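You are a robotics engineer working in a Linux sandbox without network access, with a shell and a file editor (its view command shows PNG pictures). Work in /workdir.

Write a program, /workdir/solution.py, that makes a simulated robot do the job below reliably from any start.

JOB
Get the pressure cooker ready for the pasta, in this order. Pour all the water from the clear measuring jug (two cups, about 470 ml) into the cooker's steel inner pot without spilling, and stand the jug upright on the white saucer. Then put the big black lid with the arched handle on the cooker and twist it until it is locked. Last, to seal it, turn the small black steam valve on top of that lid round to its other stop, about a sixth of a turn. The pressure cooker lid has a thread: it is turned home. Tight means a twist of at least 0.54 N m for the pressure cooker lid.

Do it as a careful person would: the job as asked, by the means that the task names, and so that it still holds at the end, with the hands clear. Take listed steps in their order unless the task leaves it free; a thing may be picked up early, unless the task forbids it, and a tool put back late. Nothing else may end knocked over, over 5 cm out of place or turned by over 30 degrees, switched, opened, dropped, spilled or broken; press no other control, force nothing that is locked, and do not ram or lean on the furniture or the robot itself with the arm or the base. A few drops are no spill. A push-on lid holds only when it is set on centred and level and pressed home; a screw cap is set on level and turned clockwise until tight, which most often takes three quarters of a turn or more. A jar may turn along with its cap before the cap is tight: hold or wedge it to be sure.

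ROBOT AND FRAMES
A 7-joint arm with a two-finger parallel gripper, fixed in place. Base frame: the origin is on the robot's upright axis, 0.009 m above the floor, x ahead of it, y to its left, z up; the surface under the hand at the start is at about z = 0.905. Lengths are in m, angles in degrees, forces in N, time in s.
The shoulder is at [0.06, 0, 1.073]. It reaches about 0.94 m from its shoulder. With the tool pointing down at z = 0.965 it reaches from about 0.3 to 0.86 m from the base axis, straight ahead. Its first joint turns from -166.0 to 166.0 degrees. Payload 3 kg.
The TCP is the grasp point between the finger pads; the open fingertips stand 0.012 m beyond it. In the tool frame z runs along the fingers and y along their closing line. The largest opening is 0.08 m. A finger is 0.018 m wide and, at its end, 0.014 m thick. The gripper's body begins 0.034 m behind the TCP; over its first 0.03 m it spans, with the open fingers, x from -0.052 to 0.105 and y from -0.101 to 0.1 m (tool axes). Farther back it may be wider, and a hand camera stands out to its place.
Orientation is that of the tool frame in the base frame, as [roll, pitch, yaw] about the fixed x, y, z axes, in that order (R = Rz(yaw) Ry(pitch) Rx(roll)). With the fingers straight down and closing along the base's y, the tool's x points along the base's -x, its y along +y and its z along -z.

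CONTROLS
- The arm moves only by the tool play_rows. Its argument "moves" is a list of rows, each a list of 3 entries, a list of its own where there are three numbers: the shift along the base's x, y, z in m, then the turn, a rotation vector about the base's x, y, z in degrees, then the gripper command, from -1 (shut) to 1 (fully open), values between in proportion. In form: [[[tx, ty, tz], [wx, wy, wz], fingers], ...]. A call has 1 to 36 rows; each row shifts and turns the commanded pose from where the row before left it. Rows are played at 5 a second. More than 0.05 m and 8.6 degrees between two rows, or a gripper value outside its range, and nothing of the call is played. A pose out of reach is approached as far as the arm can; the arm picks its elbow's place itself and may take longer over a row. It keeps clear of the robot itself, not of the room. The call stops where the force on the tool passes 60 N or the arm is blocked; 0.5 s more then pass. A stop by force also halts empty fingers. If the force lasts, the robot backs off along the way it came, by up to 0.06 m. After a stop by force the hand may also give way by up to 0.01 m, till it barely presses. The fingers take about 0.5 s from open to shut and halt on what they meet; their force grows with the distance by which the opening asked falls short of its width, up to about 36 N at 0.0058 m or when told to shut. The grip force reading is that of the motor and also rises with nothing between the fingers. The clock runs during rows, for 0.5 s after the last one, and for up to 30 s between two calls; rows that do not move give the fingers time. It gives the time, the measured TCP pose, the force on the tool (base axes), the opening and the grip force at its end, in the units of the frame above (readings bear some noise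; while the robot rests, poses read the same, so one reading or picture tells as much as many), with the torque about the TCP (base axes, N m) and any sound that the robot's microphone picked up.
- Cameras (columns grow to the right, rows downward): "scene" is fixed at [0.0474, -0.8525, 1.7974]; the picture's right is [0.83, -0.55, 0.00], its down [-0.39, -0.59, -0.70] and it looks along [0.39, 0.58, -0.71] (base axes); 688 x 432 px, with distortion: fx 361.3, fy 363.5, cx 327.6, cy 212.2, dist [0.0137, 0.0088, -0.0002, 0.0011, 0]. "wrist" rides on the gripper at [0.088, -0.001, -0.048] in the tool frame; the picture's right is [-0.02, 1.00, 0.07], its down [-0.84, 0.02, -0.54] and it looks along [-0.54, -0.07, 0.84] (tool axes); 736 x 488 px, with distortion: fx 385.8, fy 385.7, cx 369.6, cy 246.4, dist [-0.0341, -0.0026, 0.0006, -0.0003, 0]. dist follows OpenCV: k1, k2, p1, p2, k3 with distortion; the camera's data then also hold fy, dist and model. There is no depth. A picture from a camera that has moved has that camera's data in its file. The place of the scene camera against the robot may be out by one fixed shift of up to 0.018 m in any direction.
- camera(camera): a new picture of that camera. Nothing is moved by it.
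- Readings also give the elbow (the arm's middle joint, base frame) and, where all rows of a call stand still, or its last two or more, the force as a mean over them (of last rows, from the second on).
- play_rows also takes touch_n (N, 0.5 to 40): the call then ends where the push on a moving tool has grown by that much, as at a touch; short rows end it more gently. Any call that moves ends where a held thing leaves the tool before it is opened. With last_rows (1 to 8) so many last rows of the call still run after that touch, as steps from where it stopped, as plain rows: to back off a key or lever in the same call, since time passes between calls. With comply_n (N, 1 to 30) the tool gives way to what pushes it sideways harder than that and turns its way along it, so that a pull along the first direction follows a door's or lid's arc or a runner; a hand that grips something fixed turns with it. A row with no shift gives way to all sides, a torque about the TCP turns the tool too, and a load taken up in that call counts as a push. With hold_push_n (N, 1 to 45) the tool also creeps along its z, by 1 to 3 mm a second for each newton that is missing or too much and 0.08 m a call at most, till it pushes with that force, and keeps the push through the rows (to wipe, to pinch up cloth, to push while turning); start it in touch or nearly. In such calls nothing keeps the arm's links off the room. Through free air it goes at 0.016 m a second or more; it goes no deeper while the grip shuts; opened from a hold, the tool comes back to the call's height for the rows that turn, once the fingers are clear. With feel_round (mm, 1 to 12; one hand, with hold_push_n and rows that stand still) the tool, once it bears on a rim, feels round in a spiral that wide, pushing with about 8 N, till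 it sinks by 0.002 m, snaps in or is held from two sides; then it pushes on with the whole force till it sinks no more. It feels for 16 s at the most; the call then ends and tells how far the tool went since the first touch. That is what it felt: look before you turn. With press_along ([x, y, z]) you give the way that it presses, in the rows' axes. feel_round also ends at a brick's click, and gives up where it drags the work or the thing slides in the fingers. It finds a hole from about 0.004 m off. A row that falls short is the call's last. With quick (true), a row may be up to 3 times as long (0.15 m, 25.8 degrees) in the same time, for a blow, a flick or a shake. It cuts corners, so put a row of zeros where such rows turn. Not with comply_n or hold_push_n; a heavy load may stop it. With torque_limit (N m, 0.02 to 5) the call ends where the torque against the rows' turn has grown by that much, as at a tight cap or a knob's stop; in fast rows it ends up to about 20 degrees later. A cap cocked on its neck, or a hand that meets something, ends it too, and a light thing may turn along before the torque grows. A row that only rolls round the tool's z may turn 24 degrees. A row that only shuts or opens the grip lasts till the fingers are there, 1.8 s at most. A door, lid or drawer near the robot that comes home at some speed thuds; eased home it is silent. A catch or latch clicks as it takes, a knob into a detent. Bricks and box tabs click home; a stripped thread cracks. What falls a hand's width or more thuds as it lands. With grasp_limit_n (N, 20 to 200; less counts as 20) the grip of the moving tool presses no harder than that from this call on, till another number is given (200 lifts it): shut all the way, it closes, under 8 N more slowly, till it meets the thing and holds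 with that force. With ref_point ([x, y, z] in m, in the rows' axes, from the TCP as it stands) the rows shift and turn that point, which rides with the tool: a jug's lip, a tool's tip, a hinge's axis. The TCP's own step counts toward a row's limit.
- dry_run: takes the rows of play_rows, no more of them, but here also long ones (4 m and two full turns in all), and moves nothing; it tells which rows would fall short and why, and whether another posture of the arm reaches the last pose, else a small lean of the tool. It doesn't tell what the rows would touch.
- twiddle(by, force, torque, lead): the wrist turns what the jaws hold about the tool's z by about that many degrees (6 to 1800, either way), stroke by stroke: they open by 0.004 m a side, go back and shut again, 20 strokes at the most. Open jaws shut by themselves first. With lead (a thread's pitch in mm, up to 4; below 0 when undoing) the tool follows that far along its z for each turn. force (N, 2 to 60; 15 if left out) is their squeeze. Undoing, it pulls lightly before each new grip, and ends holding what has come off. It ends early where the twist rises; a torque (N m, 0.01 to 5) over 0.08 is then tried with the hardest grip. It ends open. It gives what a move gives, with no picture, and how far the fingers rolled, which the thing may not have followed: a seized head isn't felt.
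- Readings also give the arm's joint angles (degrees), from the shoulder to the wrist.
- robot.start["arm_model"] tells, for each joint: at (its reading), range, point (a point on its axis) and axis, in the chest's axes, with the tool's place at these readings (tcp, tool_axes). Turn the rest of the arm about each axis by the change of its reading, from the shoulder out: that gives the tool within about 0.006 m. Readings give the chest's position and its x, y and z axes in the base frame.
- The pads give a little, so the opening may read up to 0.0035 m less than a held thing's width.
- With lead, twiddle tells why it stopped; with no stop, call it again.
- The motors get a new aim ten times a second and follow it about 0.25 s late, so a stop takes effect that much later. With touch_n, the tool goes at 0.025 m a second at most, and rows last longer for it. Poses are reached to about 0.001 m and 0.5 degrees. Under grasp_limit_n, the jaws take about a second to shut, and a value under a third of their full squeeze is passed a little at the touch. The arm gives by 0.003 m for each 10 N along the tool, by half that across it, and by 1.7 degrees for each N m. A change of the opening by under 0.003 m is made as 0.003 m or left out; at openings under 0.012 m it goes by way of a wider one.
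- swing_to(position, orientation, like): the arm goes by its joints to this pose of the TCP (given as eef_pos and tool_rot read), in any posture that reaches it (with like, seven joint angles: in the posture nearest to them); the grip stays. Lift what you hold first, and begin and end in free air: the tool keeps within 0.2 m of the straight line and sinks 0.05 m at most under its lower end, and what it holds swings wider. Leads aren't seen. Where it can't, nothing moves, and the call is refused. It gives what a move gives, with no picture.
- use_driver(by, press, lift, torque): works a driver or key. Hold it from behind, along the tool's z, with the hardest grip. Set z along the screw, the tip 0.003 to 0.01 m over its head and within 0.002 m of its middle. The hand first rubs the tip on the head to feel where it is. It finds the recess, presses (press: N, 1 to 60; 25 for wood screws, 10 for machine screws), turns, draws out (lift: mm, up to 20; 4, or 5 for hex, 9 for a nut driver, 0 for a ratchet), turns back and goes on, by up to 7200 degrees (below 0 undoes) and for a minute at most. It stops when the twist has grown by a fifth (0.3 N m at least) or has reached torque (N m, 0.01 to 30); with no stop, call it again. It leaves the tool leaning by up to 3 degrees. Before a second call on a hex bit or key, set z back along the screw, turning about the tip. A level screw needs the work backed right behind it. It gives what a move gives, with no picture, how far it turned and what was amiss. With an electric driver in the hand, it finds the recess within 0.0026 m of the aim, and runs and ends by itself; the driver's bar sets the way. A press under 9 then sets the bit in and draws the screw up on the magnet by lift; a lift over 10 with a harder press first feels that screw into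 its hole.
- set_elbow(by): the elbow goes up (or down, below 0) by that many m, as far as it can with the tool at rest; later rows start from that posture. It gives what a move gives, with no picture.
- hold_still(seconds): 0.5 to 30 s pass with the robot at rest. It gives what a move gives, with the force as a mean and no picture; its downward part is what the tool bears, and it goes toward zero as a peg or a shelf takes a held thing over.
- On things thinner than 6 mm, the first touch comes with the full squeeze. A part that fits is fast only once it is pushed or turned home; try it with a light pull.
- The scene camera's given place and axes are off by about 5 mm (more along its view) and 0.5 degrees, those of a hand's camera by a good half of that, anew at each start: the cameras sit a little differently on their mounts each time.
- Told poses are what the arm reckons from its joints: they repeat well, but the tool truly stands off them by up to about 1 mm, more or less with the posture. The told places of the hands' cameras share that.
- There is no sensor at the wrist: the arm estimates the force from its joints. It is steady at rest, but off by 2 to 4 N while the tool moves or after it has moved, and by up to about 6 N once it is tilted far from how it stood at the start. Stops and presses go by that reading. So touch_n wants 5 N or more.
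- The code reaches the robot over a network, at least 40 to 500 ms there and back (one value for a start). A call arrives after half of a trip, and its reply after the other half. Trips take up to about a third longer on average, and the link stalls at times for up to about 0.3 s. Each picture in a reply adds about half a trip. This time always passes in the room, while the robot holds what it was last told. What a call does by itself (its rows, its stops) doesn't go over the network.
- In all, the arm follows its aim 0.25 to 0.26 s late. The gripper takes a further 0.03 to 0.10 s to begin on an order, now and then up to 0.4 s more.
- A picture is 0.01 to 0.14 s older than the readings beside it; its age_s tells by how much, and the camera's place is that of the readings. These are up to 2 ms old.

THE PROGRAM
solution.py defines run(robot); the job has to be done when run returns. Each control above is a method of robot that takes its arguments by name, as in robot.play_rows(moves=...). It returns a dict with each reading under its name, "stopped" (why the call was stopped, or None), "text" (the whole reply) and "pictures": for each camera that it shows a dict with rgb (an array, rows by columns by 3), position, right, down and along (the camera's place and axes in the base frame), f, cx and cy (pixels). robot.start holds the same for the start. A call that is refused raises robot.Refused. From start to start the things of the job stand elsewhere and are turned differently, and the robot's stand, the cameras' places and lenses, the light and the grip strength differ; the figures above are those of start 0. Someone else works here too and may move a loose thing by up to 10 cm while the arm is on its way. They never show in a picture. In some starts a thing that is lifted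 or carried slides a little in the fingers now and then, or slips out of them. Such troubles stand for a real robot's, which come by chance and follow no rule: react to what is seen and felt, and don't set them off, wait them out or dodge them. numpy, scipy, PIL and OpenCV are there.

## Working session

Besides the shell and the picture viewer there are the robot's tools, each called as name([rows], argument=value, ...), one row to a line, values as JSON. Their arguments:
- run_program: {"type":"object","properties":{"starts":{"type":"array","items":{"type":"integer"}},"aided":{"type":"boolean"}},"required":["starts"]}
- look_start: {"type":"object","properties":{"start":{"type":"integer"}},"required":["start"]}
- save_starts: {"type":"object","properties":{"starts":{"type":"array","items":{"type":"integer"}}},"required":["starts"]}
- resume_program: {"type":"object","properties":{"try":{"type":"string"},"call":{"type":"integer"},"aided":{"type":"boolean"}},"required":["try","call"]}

Start 0 reads:
time: 0.0
eef_pos: [0.2761, -0.3836, 1.3781]
tool_rot: [-180.0, 0.0, -180.0]
force: [0.0, 0.0, 0.0]
moment: [0.0, 0.0, 0.0]
grip_width: 0.0801
grip_force: 0.0
joint angles: [-56.9, -13.6, -3.0, 87.5, -0.7, 106.0, -60.0]
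elbow: [0.06, -0.007, 1.3998]
chest position: [-0.0, -0.0001, 1.073]
chest axes: [[1.0, 0.0, 0.0], [0.0, 1.0, 0.0], [0.0, 0.0, 1.0]]
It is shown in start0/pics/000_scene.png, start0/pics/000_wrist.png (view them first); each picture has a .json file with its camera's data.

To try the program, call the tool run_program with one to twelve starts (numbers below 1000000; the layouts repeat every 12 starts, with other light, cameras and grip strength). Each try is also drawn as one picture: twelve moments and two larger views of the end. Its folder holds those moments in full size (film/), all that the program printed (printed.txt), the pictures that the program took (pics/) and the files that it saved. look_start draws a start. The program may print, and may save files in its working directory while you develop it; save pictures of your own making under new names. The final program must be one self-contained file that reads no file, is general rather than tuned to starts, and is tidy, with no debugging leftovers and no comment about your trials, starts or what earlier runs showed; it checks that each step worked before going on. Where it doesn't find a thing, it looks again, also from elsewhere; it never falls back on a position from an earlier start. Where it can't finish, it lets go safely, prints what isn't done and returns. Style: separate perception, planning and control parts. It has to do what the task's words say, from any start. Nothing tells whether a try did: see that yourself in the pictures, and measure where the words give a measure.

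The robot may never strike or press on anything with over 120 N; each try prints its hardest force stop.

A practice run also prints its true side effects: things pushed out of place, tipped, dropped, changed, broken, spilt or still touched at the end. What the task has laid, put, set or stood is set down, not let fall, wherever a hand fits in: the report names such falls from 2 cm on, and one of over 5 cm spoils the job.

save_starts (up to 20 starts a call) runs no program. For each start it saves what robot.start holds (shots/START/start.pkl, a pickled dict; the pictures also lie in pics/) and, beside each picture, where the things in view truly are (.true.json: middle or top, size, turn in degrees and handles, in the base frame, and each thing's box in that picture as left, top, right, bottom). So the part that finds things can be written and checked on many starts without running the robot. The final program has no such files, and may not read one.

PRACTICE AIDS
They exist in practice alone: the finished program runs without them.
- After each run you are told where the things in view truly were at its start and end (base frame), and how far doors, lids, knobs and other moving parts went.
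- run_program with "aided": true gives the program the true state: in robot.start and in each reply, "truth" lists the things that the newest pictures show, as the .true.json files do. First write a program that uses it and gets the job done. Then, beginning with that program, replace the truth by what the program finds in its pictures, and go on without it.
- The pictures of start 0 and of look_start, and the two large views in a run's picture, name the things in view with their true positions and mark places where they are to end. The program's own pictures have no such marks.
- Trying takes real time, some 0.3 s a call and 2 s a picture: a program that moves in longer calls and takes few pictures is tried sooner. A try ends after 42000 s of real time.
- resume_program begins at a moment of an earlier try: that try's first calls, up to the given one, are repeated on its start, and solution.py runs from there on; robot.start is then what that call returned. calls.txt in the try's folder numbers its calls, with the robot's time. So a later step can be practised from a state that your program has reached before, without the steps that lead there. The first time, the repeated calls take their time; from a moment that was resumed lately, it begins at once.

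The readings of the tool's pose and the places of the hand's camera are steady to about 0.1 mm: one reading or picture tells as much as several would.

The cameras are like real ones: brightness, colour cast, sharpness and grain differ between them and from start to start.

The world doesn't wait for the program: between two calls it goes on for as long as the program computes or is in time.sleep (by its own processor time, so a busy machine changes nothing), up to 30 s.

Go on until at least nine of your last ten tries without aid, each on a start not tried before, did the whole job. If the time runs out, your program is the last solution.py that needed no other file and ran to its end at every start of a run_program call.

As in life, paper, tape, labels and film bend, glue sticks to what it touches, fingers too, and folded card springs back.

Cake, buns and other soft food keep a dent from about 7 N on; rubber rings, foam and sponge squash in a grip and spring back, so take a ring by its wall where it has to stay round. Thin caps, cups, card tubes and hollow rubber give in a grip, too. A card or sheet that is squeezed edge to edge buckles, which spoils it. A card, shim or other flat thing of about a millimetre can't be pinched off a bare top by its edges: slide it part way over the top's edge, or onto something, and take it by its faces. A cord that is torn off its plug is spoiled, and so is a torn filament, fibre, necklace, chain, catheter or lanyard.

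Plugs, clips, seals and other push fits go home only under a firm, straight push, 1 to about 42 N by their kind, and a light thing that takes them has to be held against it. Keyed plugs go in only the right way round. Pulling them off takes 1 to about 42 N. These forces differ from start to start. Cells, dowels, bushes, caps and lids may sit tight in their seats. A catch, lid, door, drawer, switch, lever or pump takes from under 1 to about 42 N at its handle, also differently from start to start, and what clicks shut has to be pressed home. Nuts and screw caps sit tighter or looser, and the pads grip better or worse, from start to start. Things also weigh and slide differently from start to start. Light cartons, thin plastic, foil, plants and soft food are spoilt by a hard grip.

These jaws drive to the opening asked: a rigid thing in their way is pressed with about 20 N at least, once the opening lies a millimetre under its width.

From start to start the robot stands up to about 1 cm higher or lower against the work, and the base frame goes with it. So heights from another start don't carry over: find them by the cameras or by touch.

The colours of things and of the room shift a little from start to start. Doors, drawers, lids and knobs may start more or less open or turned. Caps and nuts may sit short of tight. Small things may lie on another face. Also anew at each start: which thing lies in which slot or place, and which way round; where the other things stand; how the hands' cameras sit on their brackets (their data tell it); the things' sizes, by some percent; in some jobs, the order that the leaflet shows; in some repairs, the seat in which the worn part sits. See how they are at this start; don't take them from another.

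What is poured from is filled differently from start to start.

```bash
cd /workdir && ls -laR . | head -50 && cat start0/pics/*.json; nproc; free -g; python3 -c "import cv2, scipy, numpy; print(cv2.__version__, scipy.__version__, numpy.__version__)"
```

```text
.:
total 16
drwxr-xr-x  4 agent agent 4096 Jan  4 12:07 .
drwxr-xr-x 22 root  root  4096 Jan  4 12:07 ..
drwxr-xr-x  2 agent agent 4096 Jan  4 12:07 pics
drwxr-xr-x  3 agent agent 4096 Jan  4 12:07 start0

./pics:
total 8
drwxr-xr-x 2 agent agent 4096 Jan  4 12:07 .
drwxr-xr-x 4 agent agent 4096 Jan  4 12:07 ..

./start0:
total 12
drwxr-xr-x 3 agent agent 4096 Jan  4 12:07 .
drwxr-xr-x 4 agent agent 4096 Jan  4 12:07 ..
drwxr-xr-x 2 agent agent 4096 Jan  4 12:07 pics

./start0/pics:
total 1000
drwxr-xr-x 2 agent agent   4096 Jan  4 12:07 .
drwxr-xr-x 3 agent agent   4096 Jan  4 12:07 ..
-rw-r--r-- 1 agent agent    277 Jan  1  1970 000_scene.json
-rw-r--r-- 1 agent agent 438973 Jan  1  1970 000_scene.png
-rw-r--r-- 1 agent agent    278 Jan  1  1970 000_wrist.json
-rw-r--r-- 1 agent agent 561319 Jan  1  1970 000_wrist.png
{"position": [0.0474, -0.8525, 1.7974], "right": [0.8326, -0.5539, 0.0], "down": [-0.3942, -0.5926, -0.7025], "along": [0.3891, 0.5849, -0.7117], "f": 361.3, "cx": 327.6, "cy": 212.2, "fy": 363.5, "dist": [0.0137, 0.0088, -0.0002, 0.0011, 0], "model": "radial", "age_s": 0.039}{"position": [0.1883, -0.3841, 1.4252], "right": [0.0213, 0.9975, -0.068], "down": [0.8407, 0.0189, 0.5411], "along": [0.541, -0.0686, -0.8383], "f": 385.8, "cx": 369.6, "cy": 246.4, "fy": 385.7, "dist": [-0.0341, -0.0026, 0.0006, -0.0003, 0], "model": "radial", "age_s": 0.027}2
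               total        used        free      shared  buff/cache   available
Mem:               3           0           3           0           0           3
Swap:              0           0           0
4.12.0 1.16.1 2.3.5
```

View /workdir/start0/pics/000_scene.png

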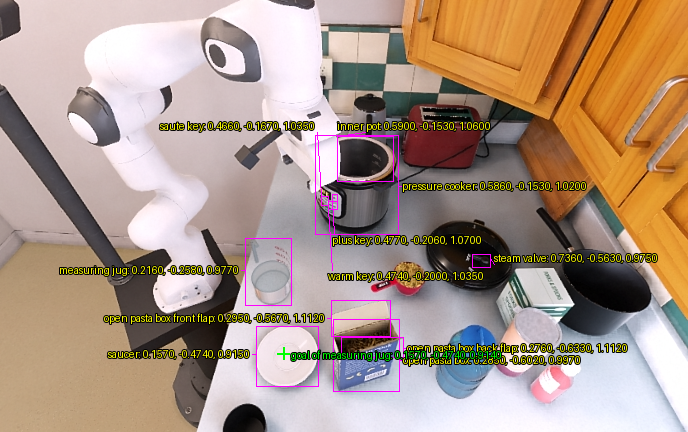

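View /workdir/start0/pics/000_wrist.png

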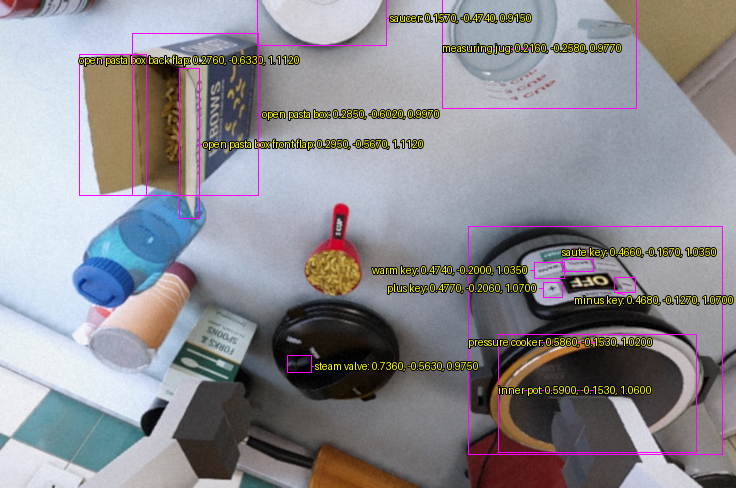

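save_starts(starts=[0,1,2,3,4,5,6,7,8,9,10,11,12,13,14,15,16,17,18,19])

```text
shots/0: start.pkl, pics/000_scene.true.json, pics/000_wrist.true.json
shots/1: start.pkl, pics/000_scene.true.json, pics/000_wrist.true.json
shots/2: start.pkl, pics/000_scene.true.json, pics/000_wrist.true.json
shots/3: start.pkl, pics/000_scene.true.json, pics/000_wrist.true.json
shots/4: start.pkl, pics/000_scene.true.json, pics/000_wrist.true.json
shots/5: start.pkl, pics/000_scene.true.json, pics/000_wrist.true.json
shots/6: start.pkl, pics/000_scene.true.json, pics/000_wrist.true.json
shots/7: start.pkl, pics/000_scene.true.json, pics/000_wrist.true.json
shots/8: start.pkl, pics/000_scene.true.json, pics/000_wrist.true.json
shots/9: start.pkl, pics/000_scene.true.json, pics/000_wrist.true.json
shots/10: start.pkl, pics/000_scene.true.json, pics/000_wrist.true.json
shots/11: start.pkl, pics/000_scene.true.json, pics/000_wrist.true.json
shots/12: start.pkl, pics/000_scene.true.json, pics/000_wrist.true.json
shots/13: start.pkl, pics/000_scene.true.json, pics/000_wrist.true.json
shots/14: start.pkl, pics/000_scene.true.json, pics/000_wrist.true.json
shots/15: start.pkl, pics/000_scene.true.json, pics/000_wrist.true.json
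shots/16: start.pkl, pics/000_scene.true.json, pics/000_wrist.true.json
shots/17: start.pkl, pics/000_scene.true.json, pics/000_wrist.true.json
shots/18: start.pkl, pics/000_scene.true.json, pics/000_wrist.true.json
shots/19: start.pkl, pics/000_scene.true.json, pics/000_wrist.true.json
```

```bash
cd /workdir && ls -R shots/0; cat shots/0/pics/000_scene.true.json; echo; cat shots/0/pics/000_wrist.true.json; python3 -c "
import pickle
d=pickle.load(open('shots/0/start.pkl','rb'))
for k,v in d.items():
    if k!='pictures': print(k,':',v)
for c,p in d['pictures'].items():
    print(c,{k:(v if k!='rgb' else v.shape) for k,v in p.items()})
"
```

```text
shots/0:
pics
start.pkl

shots/0/pics:
000_scene.json
000_scene.png
000_scene.true.json
000_wrist.json
000_wrist.png
000_wrist.true.json
{"time_s": 0.0, "things": [{"name": "measuring jug", "centre": [0.216, -0.258, 0.977], "size": [0.162, 0.12, 0.145], "yaw": 92.0, "tilt": 0, "foot_top_z": [0.905, 1.05], "handles": [[0.214, -0.185, 0.98]], "box": [245, 238, 291, 305]}, {"name": "inner pot", "centre": [0.59, -0.153, 1.06], "size": [0.212, 0.212, 0.154], "yaw": -83.0, "tilt": 0, "foot_top_z": [0.983, 1.137], "box": [337, 136, 393, 181]}, {"name": "saucer", "centre": [0.157, -0.474, 0.915], "size": [0.15, 0.148, 0.02], "yaw": -128.0, "tilt": 0, "foot_top_z": [0.905, 0.925], "box": [256, 326, 318, 386]}, {"name": "pressure cooker", "centre": [0.586, -0.153, 1.02], "size": [0.28, 0.241, 0.23], "yaw": -83.0, "tilt": 0, "foot_top_z": [0.905, 1.135], "handles": [[0.574, -0.021, 1.116], [0.605, -0.284, 1.116]], "box": [315, 135, 398, 234]}, {"name": "steam valve", "centre": [0.736, -0.563, 0.975], "handles": [[0.727, -0.547, 0.977]], "moves": "turns", "axis": [0.0, 0.0, 1.0], "pivot": [0.738, -0.567, 0.965], "now": 0.0, "shut_open":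 [0.0, 60.0], "box": [472, 254, 490, 267]}, {"name": "open pasta box front flap", "centre": [0.295, -0.567, 1.112], "handles": [[0.298, -0.559, 1.123]], "moves": "turns", "axis": [-0.96, 0.28, 0.0], "pivot": [0.292, -0.58, 1.093], "now": 125.0, "shut_open": [0.0, 185.0], "box": [331, 300, 390, 336]}, {"name": "open pasta box back flap", "centre": [0.276, -0.633, 1.112], "handles": [[0.275, -0.639, 1.124]], "moves": "turns", "axis": [0.96, -0.28, 0.0], "pivot": [0.279, -0.624, 1.091], "now": 115.0, "shut_open": [0.0, 185.0], "box": [341, 337, 403, 357]}, {"name": "plus key", "centre": [0.477, -0.206, 1.07], "handles": [[0.474, -0.207, 1.07]], "moves": "slides", "axis": [0.91, 0.43, 0.0], "now": -0.0, "shut_open": [0.0, 0.002], "box": [332, 194, 337, 201]}, {"name": "warm key", "centre": [0.474, -0.2, 1.035], "handles": [[0.472, -0.201, 1.035]], "moves": "slides", "axis": [0.93, 0.38, 0.0], "now": -0.0, "shut_open": [0.0, 0.002], "box": [328, 201, 337, 209]}, {"name": "minus key", "centre": [0.468, -0.127, 1.07], "handles": [[0.465, -0.126, 1.07]], "moves": "slides", "axis": [0.98, -0.21, 0.0], "now": -0.0, "shut_open": [0.0, 0.002]}, {"name": "open pasta box", "centre": [0.285, -0.602, 0.997], "size": [0.125, 0.046, 0.185], "yaw": 164.0, "tilt": 0, "foot_top_z": [0.905, 1.09], "box": [333, 319, 399, 391]}, {"name": "saute key", "centre": [0.466, -0.167, 1.035], "handles": [[0.463, -0.167, 1.035]], "moves": "slides", "axis": [0.99, 0.12, 0.0], "now": -0.0, "shut_open": [0.0, 0.002], "box": [321, 196, 328, 205]}]}
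{"time_s": 0.0, "things": [{"name": "measuring jug", "centre": [0.216, -0.258, 0.977], "size": [0.162, 0.12, 0.145], "yaw": 92.0, "tilt": 0, "foot_top_z": [0.905, 1.05], "handles": [[0.214, -0.185, 0.98]], "box": [442, -12, 636, 108]}, {"name": "inner pot", "centre": [0.59, -0.153, 1.06], "size": [0.212, 0.212, 0.154], "yaw": -83.0, "tilt": 0, "foot_top_z": [0.983, 1.137], "box": [498, 334, 696, 452]}, {"name": "saucer", "centre": [0.157, -0.474, 0.915], "size": [0.15, 0.148, 0.02], "yaw": -128.0, "tilt": 0, "foot_top_z": [0.905, 0.925], "box": [257, -13, 386, 45]}, {"name": "pressure cooker", "centre": [0.586, -0.153, 1.02], "size": [0.28, 0.241, 0.23], "yaw": -83.0, "tilt": 0, "foot_top_z": [0.905, 1.135], "handles": [[0.574, -0.021, 1.116], [0.605, -0.284, 1.116]], "box": [468, 226, 722, 454]}, {"name": "steam valve", "centre": [0.736, -0.563, 0.975], "handles": [[0.727, -0.547, 0.977]], "moves": "turns", "axis": [0.0, 0.0, 1.0], "pivot": [0.738, -0.567, 0.965], "now": 0.0, "shut_open": [0.0, 60.0], "box": [287, 355, 311, 372]}, {"name": "open pasta box front flap", "centre": [0.295, -0.567, 1.112], "handles": [[0.298, -0.559, 1.123]], "moves": "turns", "axis": [-0.96, 0.28, 0.0], "pivot": [0.292, -0.58, 1.093], "now": 125.0, "shut_open": [0.0, 185.0], "box": [179, 68, 199, 218]}, {"name": "open pasta box back flap", "centre": [0.276, -0.633, 1.112], "handles": [[0.275, -0.639, 1.124]], "moves": "turns", "axis": [0.96, -0.28, 0.0], "pivot": [0.279, -0.624, 1.091], "now": 115.0, "shut_open": [0.0, 185.0], "box": [79, 54, 146, 195]}, {"name": "plus key", "centre": [0.477, -0.206, 1.07], "handles": [[0.474, -0.207, 1.07]], "moves": "slides", "axis": [0.91, 0.43, 0.0], "now": -0.0, "shut_open": [0.0, 0.002], "box": [543, 282, 562, 297]}, {"name": "warm key", "centre": [0.474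, -0.2, 1.035], "handles": [[0.472, -0.201, 1.035]], "moves": "slides", "axis": [0.93, 0.38, 0.0], "now": -0.0, "shut_open": [0.0, 0.002], "box": [534, 262, 564, 278]}, {"name": "minus key", "centre": [0.468, -0.127, 1.07], "handles": [[0.465, -0.126, 1.07]], "moves": "slides", "axis": [0.98, -0.21, 0.0], "now": -0.0, "shut_open": [0.0, 0.002], "box": [614, 277, 635, 292]}, {"name": "open pasta box", "centre": [0.285, -0.602, 0.997], "size": [0.125, 0.046, 0.185], "yaw": 164.0, "tilt": 0, "foot_top_z": [0.905, 1.09], "box": [132, 33, 258, 195]}, {"name": "saute key", "centre": [0.466, -0.167, 1.035], "handles": [[0.463, -0.167, 1.035]], "moves": "slides", "axis": [0.99, 0.12, 0.0], "now": -0.0, "shut_open": [0.0, 0.002], "box": [562, 259, 593, 271]}]}stopped : None
text : time: 0.0
eef_pos: [0.2761, -0.3836, 1.3781]
tool_rot: [-180.0, 0.0, -180.0]
force: [0.0, 0.0, 0.0]
moment: [0.0, 0.0, 0.0]
grip_width: 0.0801
grip_force: 0.0
joint angles: [-56.9, -13.6, -3.0, 87.5, -0.7, 106.0, -60.0]
elbow: [0.06, -0.007, 1.3998]
chest position: [-0.0, -0.0001, 1.073]
chest axes: [[1.0, 0.0, 0.0], [0.0, 1.0, 0.0], [0.0, 0.0, 1.0]]
time : 0.0
eef_pos : [0.2761, -0.3836, 1.3781]
tool_rot : [-180.0, 0.0, -180.0]
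force : [0.0, 0.0, 0.0]
moment : [0.0, 0.0, 0.0]
grip_width : 0.0801
grip_force : 0.0
joint angles : [-56.9, -13.6, -3.0, 87.5, -0.7, 106.0, -60.0]
elbow : [0.06, -0.007, 1.3998]
chest position : [-0.0, -0.0001, 1.073]
chest axes : [[1.0, 0.0, 0.0], [0.0, 1.0, 0.0], [0.0, 0.0, 1.0]]
arm_model : {'at': [-56.85, -13.59, -3.0, 87.51, -0.74, 106.04, -59.97], 'range': [[-164.0, 164.0], [-99.0, 99.0], [-164.0, 164.0], [6.0, 174.0], [-164.0, 164.0], [-33.0, 179.0], [-209.0, 119.0]], 'point': [[0.06, 0.0, 0.0], [0.06, 0.0, 0.0], [0.0194, 0.0622, 0.3072], [0.0596, -0.0072, 0.3265], [0.2319, -0.3075, 0.5121], [0.2319, -0.3075, 0.5121], [0.276, -0.3837, 0.4051]], 'axis': [[0.0, 0.0, 1.0], [0.8373, 0.5468, 0.0], [-0.1285, 0.1967, 0.972], [0.8639, 0.5035, 0.0123], [0.4809, -0.832, 0.2768], [0.8658, 0.5004, -0.0001], [0.0001, -0.0004, -1.0]], 'slides': [False, False, False, False, False, False, False], 'tcp': [0.276, -0.3837, 0.3051], 'tool_axes': [[-1.0, 0.0, -0.0001], [0.0, 1.0, -0.0004], [0.0001, -0.0004, -1.0]]}
scene {'position': array([ 0.0474, -0.8525,  1.7974]), 'right': array([ 0.8326, -0.5539,  0.    ]), 'down': array([-0.3942, -0.5926, -0.7025]), 'along': array([ 0.3891,  0.5849, -0.7117]), 'f': 361.3, 'cx': 327.6, 'cy': 212.2, 'fy': 363.5, 'dist': array([ 0.0137,  0.0088, -0.0002,  0.0011,  0.    ]), 'model': 'radial', 'age_s': 0.039, 'rgb': (432, 688, 3)}
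wrist {'position': array([ 0.1883, -0.3841,  1.4252]), 'right': array([ 0.0213,  0.9975, -0.068 ]), 'down': array([0.8407, 0.0189, 0.5411]), 'along': array([ 0.541 , -0.0686, -0.8383]), 'f': 385.8, 'cx': 369.6, 'cy': 246.4, 'fy': 385.7, 'dist': array([-0.0341, -0.0026,  0.0006, -0.0003,  0.    ]), 'model': 'radial', 'age_s': 0.027, 'rgb': (488, 736, 3)}
```

```bash
cd /workdir && mkdir -p dev && cat > dev/tab.py <<'E'
import pickle, json, numpy as np, cv2,sys
ims=[];ws=[]
for s in range(20):
    d=pickle.load(open(f'shots/{s}/start.pkl','rb'))
    T={}
    for c in ('scene','wrist'):
        for t in json.load(open(f'shots/{s}/pics/000_{c}.true.json'))['things']: T[t['name']]=t
    print('==',s,d['eef_pos'],d['tool_rot'],d['joint angles'],d['chest position'], d['pictures']['scene']['position'],d['pictures']['scene']['along'],d['pictures']['scene']['f'],d['pictures']['scene']['rgb'].shape,d['pictures']['wrist']['rgb'].shape)
    for n,t in T.items():
        if 'key' in n or 'flap' in n: continue
        print('   ',n,{k:v for k,v in t.items() if k not in('name','box','tilt','moves','axis')})
    ims.append(d['pictures']['scene']['rgb']);ws.append(d['pictures']['wrist']['rgb'])
def sheet(ims,name,cols=2):
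    h=max(i.shape[0] for i in ims);w=max(i.shape[1] for i in ims)
    rows=(len(ims)+cols-1)//cols
    S=np.zeros((h*rows,w*cols,3),np.uint8)
    for k,i in enumerate(ims): S[k//cols*h:k//cols*h+i.shape[0],k%cols*w:k%cols*w+i.shape[1]]=i
    cv2.imwrite(name,S[...,::-1])
sheet(ims[:6],'dev/sc0.png');sheet(ims[6:12],'dev/sc1.png');sheet(ws[:6],'dev/w0.png');sheet(ws[6:12],'dev/w1.png');sheet(ims[12:18],'dev/sc2.png')
E
python3 dev/tab.py
```

```text
== 0 [0.2761, -0.3836, 1.3781] [-180.0, 0.0, -180.0] [-56.9, -13.6, -3.0, 87.5, -0.7, 106.0, -60.0] [-0.0, -0.0001, 1.073] [ 0.0474 -0.8525  1.7974] [ 0.3891  0.5849 -0.7117] 361.3 (432, 688, 3) (488, 736, 3)
    measuring jug {'centre': [0.216, -0.258, 0.977], 'size': [0.162, 0.12, 0.145], 'yaw': 92.0, 'foot_top_z': [0.905, 1.05], 'handles': [[0.214, -0.185, 0.98]]}
    inner pot {'centre': [0.59, -0.153, 1.06], 'size': [0.212, 0.212, 0.154], 'yaw': -83.0, 'foot_top_z': [0.983, 1.137]}
    saucer {'centre': [0.157, -0.474, 0.915], 'size': [0.15, 0.148, 0.02], 'yaw': -128.0, 'foot_top_z': [0.905, 0.925]}
    pressure cooker {'centre': [0.586, -0.153, 1.02], 'size': [0.28, 0.241, 0.23], 'yaw': -83.0, 'foot_top_z': [0.905, 1.135], 'handles': [[0.574, -0.021, 1.116], [0.605, -0.284, 1.116]]}
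    steam valve {'centre': [0.736, -0.563, 0.975], 'handles': [[0.727, -0.547, 0.977]], 'pivot': [0.738, -0.567, 0.965], 'now': 0.0, 'shut_open': [0.0, 60.0]}
    open pasta box {'centre': [0.285, -0.602, 0.997], 'size': [0.125, 0.046, 0.185], 'yaw': 164.0, 'foot_top_z': [0.905, 1.09]}
== 1 [0.3155, 0.1151, 1.467] [-180.0, 0.0, -180.0] [4.6, -29.4, 9.7, 84.3, 5.8, 124.6, 16.2] [-0.0, -0.0001, 1.073] [ 0.2242 -0.6179  1.7252] [ 0.2435  0.7354 -0.6323] 364.6 (432, 688, 3) (488, 736, 3)
    measuring jug {'centre': [0.364, -0.061, 0.982], 'size': [0.162, 0.12, 0.145], 'yaw': 85.0, 'foot_top_z': [0.91, 1.055], 'handles': [[0.37, 0.012, 0.985]]}
    inner pot {'centre': [0.485, 0.288, 1.065], 'size': [0.212, 0.212, 0.154], 'yaw': -39.0, 'foot_top_z': [0.988, 1.142]}
    saucer {'centre': [0.433, -0.239, 0.92], 'size': [0.15, 0.148, 0.02], 'yaw': -170.0, 'foot_top_z': [0.91, 0.93]}
    pressure cooker {'centre': [0.483, 0.285, 1.025], 'size': [0.28, 0.241, 0.23], 'yaw': -39.0, 'foot_top_z': [0.91, 1.14], 'handles': [[0.383, 0.371, 1.121], [0.588, 0.206, 1.121]]}
    steam valve {'centre': [0.878, 0.098, 0.98], 'handles': [[0.86, 0.104, 0.982]], 'pivot': [0.882, 0.097, 0.97], 'now': 0.0, 'shut_open': [0.0, 60.0]}
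== 2 [0.3491, -0.1833, 1.3819] [180.0, 0.0, -180.0] [-21.7, -29.7, -6.4, 100.9, -3.4, 108.7, -28.4] [-0.0, -0.0001, 1.073] [ 0.5403 -0.7486  1.8537] [ 0.0283  0.6968 -0.7167] 375.4 (432, 688, 3) (488, 736, 3)
    measuring jug {'centre': [0.465, -0.117, 0.984], 'size': [0.162, 0.12, 0.145], 'yaw': 136.0, 'foot_top_z': [0.911, 1.056], 'handles': [[0.412, -0.067, 0.987]]}
    inner pot {'centre': [0.546, 0.185, 1.067], 'size': [0.212, 0.212, 0.154], 'yaw': -45.0, 'foot_top_z': [0.989, 1.144]}
    saucer {'centre': [0.315, -0.339, 0.921], 'size': [0.15, 0.148, 0.02], 'yaw': -179.0, 'foot_top_z': [0.911, 0.931]}
    pressure cooker {'centre': [0.543, 0.182, 1.026], 'size': [0.28, 0.241, 0.23], 'yaw': -45.0, 'foot_top_z': [0.911, 1.141], 'handles': [[0.452, 0.277, 1.122], [0.64, 0.092, 1.122]]}
    steam valve {'centre': [0.916, -0.045, 0.982], 'handles': [[0.9, -0.038, 0.983]], 'pivot': [0.921, -0.047, 0.971], 'now': 0.0, 'shut_open': [0.0, 60.0]}
== 3 [0.2975, -0.2569, 1.4318] [180.0, 0.0, -179.9] [-17.6, -24.8, -18.0, 86.7, -8.4, 116.8, -37.9] [-0.0002, 0.0001, 1.0729] [ 0.58   -0.7822  1.7176] [-0.0984  0.7723 -0.6276] 374.3 (432, 688, 3) (488, 736, 3)
    measuring jug {'centre': [0.357, -0.176, 0.984], 'size': [0.162, 0.12, 0.145], 'yaw': -21.0, 'foot_top_z': [0.911, 1.056], 'handles': [[0.425, -0.202, 0.986]]}
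    inner pot {'centre': [0.504, 0.168, 1.066], 'size': [0.212, 0.212, 0.154], 'yaw': -47.0, 'foot_top_z': [0.989, 1.144]}
    saucer {'centre': [0.347, -0.347, 0.921], 'size': [0.15, 0.148, 0.02], 'yaw': -92.0, 'foot_top_z': [0.911, 0.931]}
    pressure cooker {'centre': [0.501, 0.166, 1.026], 'size': [0.28, 0.241, 0.23], 'yaw': -47.0, 'foot_top_z': [0.911, 1.141], 'handles': [[0.414, 0.265, 1.122], [0.595, 0.072, 1.122]]}
    steam valve {'centre': [0.866, -0.075, 0.981], 'handles': [[0.849, -0.067, 0.983]], 'pivot': [0.87, -0.077, 0.971], 'now': 0.0, 'shut_open': [0.0, 60.0]}
== 4 [0.3005, 0.149, 1.483] [180.0, 0.0, 179.8] [28.6, -25.7, 1.7, 78.7, 0.9, 126.9, 30.8] [-0.0, -0.0, 1.0729] [ 0.1567 -0.6689  1.689 ] [ 0.3526  0.723  -0.5941] 371.2 (432, 688, 3) (488, 736, 3)
    measuring jug {'centre': [0.404, -0.112, 0.992], 'size': [0.162, 0.12, 0.145], 'yaw': -41.0, 'foot_top_z': [0.92, 1.065], 'handles': [[0.46, -0.159, 0.995]]}
    inner pot {'centre': [0.507, 0.203, 1.075], 'size': [0.212, 0.212, 0.154], 'yaw': -40.0, 'foot_top_z': [0.998, 1.152]}
    saucer {'centre': [0.433, -0.302, 0.93], 'size': [0.15, 0.148, 0.02], 'yaw': -88.0, 'foot_top_z': [0.92, 0.94]}
    pressure cooker {'centre': [0.504, 0.2, 1.035], 'size': [0.28, 0.241, 0.23], 'yaw': -40.0, 'foot_top_z': [0.92, 1.15], 'handles': [[0.406, 0.288, 1.131], [0.607, 0.117, 1.131]]}
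    steam valve {'centre': [0.894, 0.002, 0.99], 'handles': [[0.876, 0.008, 0.992]], 'pivot': [0.898, 0.0, 0.98], 'now': 0.0, 'shut_open': [0.0, 60.0]}
== 5 [0.2438, -0.2903, 1.444] [180.0, 0.0, -180.0] [-46.0, -22.6, -7.1, 84.0, -3.1, 118.4, -54.1] [0.0, -0.0001, 1.0729] [ 0.6257 -0.8466  1.6955] [-0.131   0.7794 -0.6127] 371.8 (432, 688, 3) (488, 736, 3)
    measuring jug {'centre': [0.31, -0.22, 0.981], 'size': [0.162, 0.12, 0.145], 'yaw': -170.0, 'foot_top_z': [0.909, 1.054], 'handles': [[0.238, -0.233, 0.984]]}
    inner pot {'centre': [0.515, 0.109, 1.064], 'size': [0.212, 0.212, 0.154], 'yaw': -44.0, 'foot_top_z': [0.987, 1.141]}
    saucer {'centre': [0.387, -0.414, 0.919], 'size': [0.15, 0.148, 0.02], 'yaw': -89.0, 'foot_top_z': [0.909, 0.929]}
    pressure cooker {'centre': [0.512, 0.106, 1.024], 'size': [0.28, 0.241, 0.23], 'yaw': -44.0, 'foot_top_z': [0.909, 1.139], 'handles': [[0.419, 0.2, 1.12], [0.61, 0.018, 1.12]]}
    steam valve {'centre': [0.889, -0.114, 0.979], 'handles': [[0.873, -0.107, 0.981]], 'pivot': [0.894, -0.116, 0.969], 'now': 0.0, 'shut_open': [0.0, 60.0]}
== 6 [0.3302, -0.0611, 1.47] [180.0, 0.0, -180.0] [0.1, -29.0, -6.3, 83.7, -3.7, 125.0, -7.5] [-0.0, 0.0001, 1.0729] [ 0.1864 -0.5337  1.8574] [ 0.3285  0.5462 -0.7705] 381.8 (432, 688, 3) (488, 736, 3)
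    measuring jug {'centre': [0.428, -0.131, 0.983], 'size': [0.162, 0.12, 0.145], 'yaw': 159.0, 'foot_top_z': [0.91, 1.055], 'handles': [[0.36, -0.105, 0.985]]}
    inner pot {'centre': [0.522, 0.154, 1.065], 'size': [0.212, 0.212, 0.154], 'yaw': -48.0, 'foot_top_z': [0.988, 1.143]}
    saucer {'centre': [0.388, -0.312, 0.92], 'size': [0.15, 0.148, 0.02], 'yaw': 96.0, 'foot_top_z': [0.91, 0.93]}
    pressure cooker {'centre': [0.519, 0.152, 1.025], 'size': [0.28, 0.241, 0.23], 'yaw': -48.0, 'foot_top_z': [0.91, 1.14], 'handles': [[0.433, 0.252, 1.121], [0.611, 0.057, 1.121]]}
    steam valve {'centre': [0.88, -0.094, 0.98], 'handles': [[0.864, -0.085, 0.982]], 'pivot': [0.885, -0.096, 0.97], 'now': 0.0, 'shut_open': [0.0, 60.0]}
== 7 [0.4769, 0.0885, 1.396] [180.0, -0.1, 180.0] [7.2, -14.2, 3.6, 85.1, 1.0, 109.2, 11.1] [-0.0, -0.0001, 1.0729] [ 0.1414 -0.671   2.2305] [ 0.2471  0.4478 -0.8593] 602.3 (432, 688, 3) (488, 736, 3)
    measuring jug {'centre': [0.451, -0.15, 0.99], 'size': [0.162, 0.12, 0.145], 'yaw': -5.0, 'foot_top_z': [0.917, 1.063], 'handles': [[0.524, -0.157, 0.993]]}
    inner pot {'centre': [0.518, 0.167, 1.073], 'size': [0.212, 0.212, 0.154], 'yaw': -46.0, 'foot_top_z': [0.995, 1.15]}
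    saucer {'centre': [0.366, -0.332, 0.927], 'size': [0.15, 0.148, 0.02], 'yaw': -176.0, 'foot_top_z': [0.917, 0.937]}
    pressure cooker {'centre': [0.515, 0.164, 1.033], 'size': [0.28, 0.241, 0.23], 'yaw': -46.0, 'foot_top_z': [0.917, 1.148], 'handles': [[0.427, 0.263, 1.128], [0.609, 0.071, 1.128]]}
    steam valve {'centre': [0.881, -0.074, 0.988], 'handles': [[0.865, -0.066, 0.989]], 'pivot': [0.886, -0.076, 0.977], 'now': 0.0, 'shut_open': [0.0, 60.0]}
== 8 [0.4803, -0.068, 1.3895] [-180.0, 0.0, 179.9] [-4.4, -15.0, -3.7, 87.0, -1.0, 108.0, -8.2] [-0.0001, 0.0001, 1.073] [-0.3146 -0.5085  1.8397] [ 0.6734  0.1669 -0.7202] 370.0 (432, 688, 3) (488, 736, 3)
    measuring jug {'centre': [0.251, -0.33, 0.994], 'size': [0.162, 0.12, 0.145], 'yaw': -104.0, 'foot_top_z': [0.921, 1.067], 'handles': [[0.234, -0.401, 0.997]]}
    inner pot {'centre': [0.554, -0.211, 1.077], 'size': [0.212, 0.212, 0.154], 'yaw': -92.0, 'foot_top_z': [0.999, 1.154]}
    saucer {'centre': [0.019, -0.397, 0.931], 'size': [0.15, 0.148, 0.02], 'yaw': 43.0, 'foot_top_z': [0.921, 0.941]}
    pressure cooker {'centre': [0.55, -0.211, 1.037], 'size': [0.28, 0.241, 0.23], 'yaw': -92.0, 'foot_top_z': [0.921, 1.152], 'handles': [[0.557, -0.079, 1.132], [0.55, -0.343, 1.132]]}
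    steam valve {'centre': [0.64, -0.638, 0.992], 'handles': [[0.634, -0.621, 0.993]], 'pivot': [0.641, -0.643, 0.981], 'now': 0.0, 'shut_open': [0.0, 60.0]}
    kettle plug {'centre': [0.776, 0.199, 1.18], 'size': [0.026, 0.028, 0.044], 'yaw': -47.0, 'foot_top_z': [1.166, 1.195]}
    kettle lid {'centre': [0.839, 0.003, 1.136], 'handles': [[0.85, 0.015, 1.16]], 'pivot': [0.796, -0.036, 1.136], 'now': -0.0, 'shut_open': [0.0, 82.0]}
== 9 [0.3684, 0.1812, 1.4447] [-180.0, 0.0, -180.0] [20.8, -20.1, 6.3, 81.9, 2.5, 118.1, 27.9] [-0.0001, 0.0, 1.0732] [ 0.1047 -0.5221  1.8715] [ 0.3772  0.5243 -0.7635] 377.3 (432, 688, 3) (488, 736, 3)
    measuring jug {'centre': [0.436, -0.094, 0.989], 'size': [0.162, 0.12, 0.145], 'yaw': 3.0, 'foot_top_z': [0.916, 1.061], 'handles': [[0.509, -0.09, 0.991]]}
    inner pot {'centre': [0.53, 0.191, 1.071], 'size': [0.212, 0.212, 0.154], 'yaw': -48.0, 'foot_top_z': [0.994, 1.149]}
    saucer {'centre': [0.322, -0.292, 0.926], 'size': [0.15, 0.148, 0.02], 'yaw': 161.0, 'foot_top_z': [0.916, 0.936]}
    pressure cooker {'centre': [0.527, 0.189, 1.031], 'size': [0.28, 0.241, 0.23], 'yaw': -48.0, 'foot_top_z': [0.916, 1.146], 'handles': [[0.442, 0.289, 1.127], [0.618, 0.093, 1.127]]}
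    steam valve {'centre': [0.887, -0.059, 0.986], 'handles': [[0.871, -0.051, 0.988]], 'pivot': [0.891, -0.061, 0.976], 'now': 0.0, 'shut_open': [0.0, 60.0]}
== 10 [0.3347, -0.0231, 1.4781] [180.0, -0.1, -179.8] [-0.5, -27.5, -2.1, 81.3, -1.3, 126.3, -3.3] [-0.0001, 0.0002, 1.0732] [-0.3017 -0.6178  1.7636] [ 0.6913  0.294  -0.6601] 385.3 (432, 688, 3) (488, 736, 3)
    measuring jug {'centre': [0.202, -0.344, 0.997], 'size': [0.162, 0.12, 0.145], 'yaw': 67.0, 'foot_top_z': [0.924, 1.069], 'handles': [[0.231, -0.277, 0.999]]}
    inner pot {'centre': [0.519, -0.2, 1.079], 'size': [0.212, 0.212, 0.154], 'yaw': -87.0, 'foot_top_z': [1.002, 1.156]}
    saucer {'centre': [0.065, -0.489, 0.934], 'size': [0.15, 0.148, 0.02], 'yaw': -132.0, 'foot_top_z': [0.924, 0.944]}
    pressure cooker {'centre': [0.516, -0.2, 1.039], 'size': [0.28, 0.241, 0.23], 'yaw': -87.0, 'foot_top_z': [0.924, 1.154], 'handles': [[0.514, -0.068, 1.135], [0.525, -0.332, 1.135]]}
    steam valve {'centre': [0.635, -0.62, 0.994], 'handles': [[0.628, -0.604, 0.996]], 'pivot': [0.637, -0.625, 0.984], 'now': 0.0, 'shut_open': [0.0, 60.0]}
== 11 [0.2265, -0.3143, 1.4162] [180.0, 0.0, 180.0] [-50.9, -24.1, -7.1, 90.5, -3.1, 113.5, -58.6] [-0.0001, -0.0, 1.0728] [-0.1907 -0.7596  1.8059] [ 0.5791  0.3964 -0.7124] 367.4 (432, 688, 3) (488, 736, 3)
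    measuring jug {'centre': [0.18, -0.374, 0.984], 'size': [0.162, 0.12, 0.145], 'yaw': 152.0, 'foot_top_z': [0.912, 1.057], 'handles': [[0.116, -0.339, 0.987]]}
    inner pot {'centre': [0.534, -0.246, 1.067], 'size': [0.212, 0.212, 0.154], 'yaw': -88.0, 'foot_top_z': [0.99, 1.144]}
    saucer {'centre': [0.077, -0.532, 0.922], 'size': [0.15, 0.148, 0.02], 'yaw': -133.0, 'foot_top_z': [0.912, 0.932]}
    pressure cooker {'centre': [0.53, -0.246, 1.027], 'size': [0.28, 0.241, 0.23], 'yaw': -88.0, 'foot_top_z': [0.912, 1.142], 'handles': [[0.529, -0.114, 1.123], [0.539, -0.378, 1.123]]}
    steam valve {'centre': [0.647, -0.667, 0.982], 'handles': [[0.64, -0.65, 0.984]], 'pivot': [0.649, -0.671, 0.972], 'now': 0.0, 'shut_open': [0.0, 60.0]}
== 12 [0.4773, 0.0063, 1.4098] [180.0, 0.0, 180.0] [1.4, -14.3, -0.4, 82.8, -0.1, 111.5, 1.0] [-0.0001, -0.0001, 1.0729] [-0.1131 -0.6079  1.8547] [ 0.5517  0.3496 -0.7573] 362.0 (432, 688, 3) (488, 736, 3)
    measuring jug {'centre': [0.216, -0.258, 0.977], 'size': [0.162, 0.12, 0.145], 'yaw': 92.0, 'foot_top_z': [0.905, 1.05], 'handles': [[0.214, -0.185, 0.98]]}
    inner pot {'centre': [0.59, -0.153, 1.06], 'size': [0.212, 0.212, 0.154], 'yaw': -83.0, 'foot_top_z': [0.983, 1.137]}
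    saucer {'centre': [0.157, -0.474, 0.915], 'size': [0.15, 0.148, 0.02], 'yaw': -128.0, 'foot_top_z': [0.905, 0.925]}
    pressure cooker {'centre': [0.586, -0.153, 1.02], 'size': [0.28, 0.241, 0.23], 'yaw': -83.0, 'foot_top_z': [0.905, 1.135], 'handles': [[0.574, -0.021, 1.116], [0.605, -0.284, 1.116]]}
    steam valve {'centre': [0.736, -0.563, 0.975], 'handles': [[0.727, -0.547, 0.977]], 'pivot': [0.738, -0.567, 0.965], 'now': 0.0, 'shut_open': [0.0, 60.0]}
== 13 [0.4368, 0.2099, 1.3801] [-179.9, 0.0, -179.9] [28.1, -14.9, 0.8, 88.5, 0.1, 106.4, 28.8] [0.0001, 0.0, 1.0729] [ 0.4417 -0.6632  1.7241] [ 0.0203  0.7689 -0.6391] 364.0 (432, 688, 3) (488, 736, 3)
    measuring jug {'centre': [0.376, -0.061, 0.982], 'size': [0.162, 0.12, 0.145], 'yaw': 86.0, 'foot_top_z': [0.91, 1.055], 'handles': [[0.382, 0.011, 0.985]]}
    inner pot {'centre': [0.486, 0.288, 1.065], 'size': [0.212, 0.212, 0.154], 'yaw': -39.0, 'foot_top_z': [0.988, 1.142]}
    saucer {'centre': [0.433, -0.239, 0.92], 'size': [0.15, 0.148, 0.02], 'yaw': -170.0, 'foot_top_z': [0.91, 0.93]}
    pressure cooker {'centre': [0.483, 0.285, 1.025], 'size': [0.28, 0.241, 0.23], 'yaw': -39.0, 'foot_top_z': [0.91, 1.14], 'handles': [[0.383, 0.371, 1.121], [0.588, 0.205, 1.121]]}
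    steam valve {'centre': [0.878, 0.098, 0.98], 'handles': [[0.86, 0.103, 0.982]], 'pivot': [0.882, 0.096, 0.97], 'now': 0.0, 'shut_open': [0.0, 60.0]}
== 14 [0.3531, 0.1573, 1.4066] [180.0, -0.1, -180.0] [14.1, -28.9, 8.2, 95.7, 4.3, 112.9, 23.0] [-0.0, 0.0, 1.0731] [ 0.4609 -0.8378  1.7264] [ 0.0968  0.7852 -0.6116] 389.9 (432, 688, 3) (488, 736, 3)
    measuring jug {'centre': [0.465, -0.117, 0.984], 'size': [0.162, 0.12, 0.145], 'yaw': 136.0, 'foot_top_z': [0.911, 1.056], 'handles': [[0.412, -0.067, 0.987]]}
    inner pot {'centre': [0.546, 0.185, 1.067], 'size': [0.212, 0.212, 0.154], 'yaw': -45.0, 'foot_top_z': [0.989, 1.144]}
    saucer {'centre': [0.315, -0.339, 0.921], 'size': [0.15, 0.148, 0.02], 'yaw': -179.0, 'foot_top_z': [0.911, 0.931]}
    pressure cooker {'centre': [0.543, 0.182, 1.026], 'size': [0.28, 0.241, 0.23], 'yaw': -45.0, 'foot_top_z': [0.911, 1.141], 'handles': [[0.452, 0.277, 1.122], [0.64, 0.092, 1.122]]}
    steam valve {'centre': [0.916, -0.045, 0.982], 'handles': [[0.9, -0.038, 0.983]], 'pivot': [0.921, -0.047, 0.971], 'now': 0.0, 'shut_open': [0.0, 60.0]}
== 15 [0.4081, -0.0451, 1.4431] [179.8, 0.1, -179.9] [-4.3, -21.3, -2.0, 83.4, -0.6, 117.8, -6.6] [-0.0001, 0.0001, 1.0731] [ 0.5782 -1.1049  1.8662] [-0.0779  0.8168 -0.5716] 525.7 (432, 688, 3) (488, 736, 3)
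    measuring jug {'centre': [0.357, -0.176, 0.984], 'size': [0.162, 0.12, 0.145], 'yaw': -21.0, 'foot_top_z': [0.911, 1.056], 'handles': [[0.425, -0.202, 0.986]]}
    inner pot {'centre': [0.504, 0.168, 1.066], 'size': [0.212, 0.212, 0.154], 'yaw': -47.0, 'foot_top_z': [0.989, 1.144]}
    saucer {'centre': [0.347, -0.347, 0.921], 'size': [0.15, 0.148, 0.02], 'yaw': -92.0, 'foot_top_z': [0.911, 0.931]}
    pressure cooker {'centre': [0.501, 0.166, 1.026], 'size': [0.28, 0.241, 0.23], 'yaw': -47.0, 'foot_top_z': [0.911, 1.141], 'handles': [[0.414, 0.265, 1.122], [0.595, 0.072, 1.122]]}
    steam valve {'centre': [0.866, -0.075, 0.981], 'handles': [[0.849, -0.067, 0.983]], 'pivot': [0.87, -0.077, 0.971], 'now': 0.0, 'shut_open': [0.0, 60.0]}
== 16 [0.3364, 0.2127, 1.4565] [-180.0, 0.0, -180.0] [25.6, -20.0, 7.6, 79.4, 3.0, 120.4, 34.3] [-0.0001, 0.0, 1.073] [ 0.1308 -0.6191  1.7347] [ 0.3737  0.6736 -0.6377] 368.1 (432, 688, 3) (488, 736, 3)
    measuring jug {'centre': [0.405, -0.111, 0.992], 'size': [0.162, 0.12, 0.145], 'yaw': -41.0, 'foot_top_z': [0.92, 1.065], 'handles': [[0.46, -0.159, 0.995]]}
    inner pot {'centre': [0.507, 0.203, 1.075], 'size': [0.212, 0.212, 0.154], 'yaw': -40.0, 'foot_top_z': [0.998, 1.152]}
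    saucer {'centre': [0.433, -0.302, 0.93], 'size': [0.15, 0.148, 0.02], 'yaw': -88.0, 'foot_top_z': [0.92, 0.94]}
    pressure cooker {'centre': [0.504, 0.2, 1.035], 'size': [0.28, 0.241, 0.23], 'yaw': -40.0, 'foot_top_z': [0.92, 1.15], 'handles': [[0.406, 0.288, 1.131], [0.607, 0.117, 1.131]]}
    steam valve {'centre': [0.894, 0.002, 0.99], 'handles': [[0.876, 0.008, 0.992]], 'pivot': [0.898, 0.0, 0.98], 'now': 0.0, 'shut_open': [0.0, 60.0]}
== 17 [0.3984, 0.0974, 1.4251] [180.0, 0.1, 180.0] [3.0, -23.8, 8.2, 88.5, 3.6, 114.9, 11.9] [0.0, 0.0001, 1.073] [ 0.3995 -0.6785  1.8962] [ 0.0851  0.5993 -0.796 ] 376.4 (432, 688, 3) (488, 736, 3)
    measuring jug {'centre': [0.31, -0.22, 0.981], 'size': [0.162, 0.12, 0.145], 'yaw': -170.0, 'foot_top_z': [0.909, 1.054], 'handles': [[0.238, -0.233, 0.984]]}
    inner pot {'centre': [0.515, 0.109, 1.064], 'size': [0.212, 0.212, 0.154], 'yaw': -44.0, 'foot_top_z': [0.987, 1.141]}
    saucer {'centre': [0.387, -0.414, 0.919], 'size': [0.15, 0.148, 0.02], 'yaw': -89.0, 'foot_top_z': [0.909, 0.929]}
    pressure cooker {'centre': [0.512, 0.106, 1.024], 'size': [0.28, 0.241, 0.23], 'yaw': -44.0, 'foot_top_z': [0.909, 1.139], 'handles': [[0.419, 0.2, 1.12], [0.61, 0.018, 1.12]]}
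    steam valve {'centre': [0.889, -0.114, 0.979], 'handles': [[0.873, -0.107, 0.981]], 'pivot': [0.894, -0.116, 0.969], 'now': 0.0, 'shut_open': [0.0, 60.0]}
== 18 [0.4662, -0.1341, 1.4125] [179.9, 0.0, -180.0] [-12.7, -12.1, -4.4, 80.0, -0.9, 112.0, -17.4] [-0.0002, 0.0, 1.0728] [ 0.0665 -0.4802  1.8193] [ 0.4282  0.4652 -0.7747] 447.0 (432, 688, 3) (488, 736, 3)
    measuring jug {'centre': [0.428, -0.131, 0.983], 'size': [0.162, 0.12, 0.145], 'yaw': 159.0, 'foot_top_z': [0.91, 1.055], 'handles': [[0.36, -0.105, 0.985]]}
    inner pot {'centre': [0.522, 0.154, 1.065], 'size': [0.212, 0.212, 0.154], 'yaw': -48.0, 'foot_top_z': [0.988, 1.143]}
    saucer {'centre': [0.388, -0.312, 0.92], 'size': [0.15, 0.148, 0.02], 'yaw': 96.0, 'foot_top_z': [0.91, 0.93]}
    pressure cooker {'centre': [0.519, 0.152, 1.025], 'size': [0.28, 0.241, 0.23], 'yaw': -48.0, 'foot_top_z': [0.91, 1.14], 'handles': [[0.433, 0.252, 1.121], [0.611, 0.057, 1.121]]}
    steam valve {'centre': [0.88, -0.094, 0.98], 'handles': [[0.864, -0.086, 0.982]], 'pivot': [0.885, -0.096, 0.97], 'now': 0.0, 'shut_open': [0.0, 60.0]}
== 19 [0.3862, 0.0223, 1.4269] [180.0, 0.0, 180.0] [0.4, -27.1, 2.0, 91.1, 1.0, 115.9, 2.7] [0.0001, 0.0001, 1.073] [ 0.2934 -0.8563  2.1413] [ 0.1814  0.6141 -0.7681] 519.1 (432, 688, 3) (488, 736, 3)
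    measuring jug {'centre': [0.451, -0.15, 0.99], 'size': [0.162, 0.12, 0.145], 'yaw': -5.0, 'foot_top_z': [0.917, 1.063], 'handles': [[0.524, -0.157, 0.993]]}
    inner pot {'centre': [0.518, 0.167, 1.073], 'size': [0.212, 0.212, 0.154], 'yaw': -46.0, 'foot_top_z': [0.995, 1.15]}
    saucer {'centre': [0.366, -0.332, 0.927], 'size': [0.15, 0.148, 0.02], 'yaw': -176.0, 'foot_top_z': [0.917, 0.937]}
    pressure cooker {'centre': [0.515, 0.164, 1.033], 'size': [0.28, 0.241, 0.23], 'yaw': -46.0, 'foot_top_z': [0.917, 1.148], 'handles': [[0.427, 0.263, 1.128], [0.609, 0.071, 1.128]]}
    steam valve {'centre': [0.881, -0.074, 0.988], 'handles': [[0.865, -0.066, 0.989]], 'pivot': [0.886, -0.076, 0.977], 'now': 0.0, 'shut_open': [0.0, 60.0]}
```

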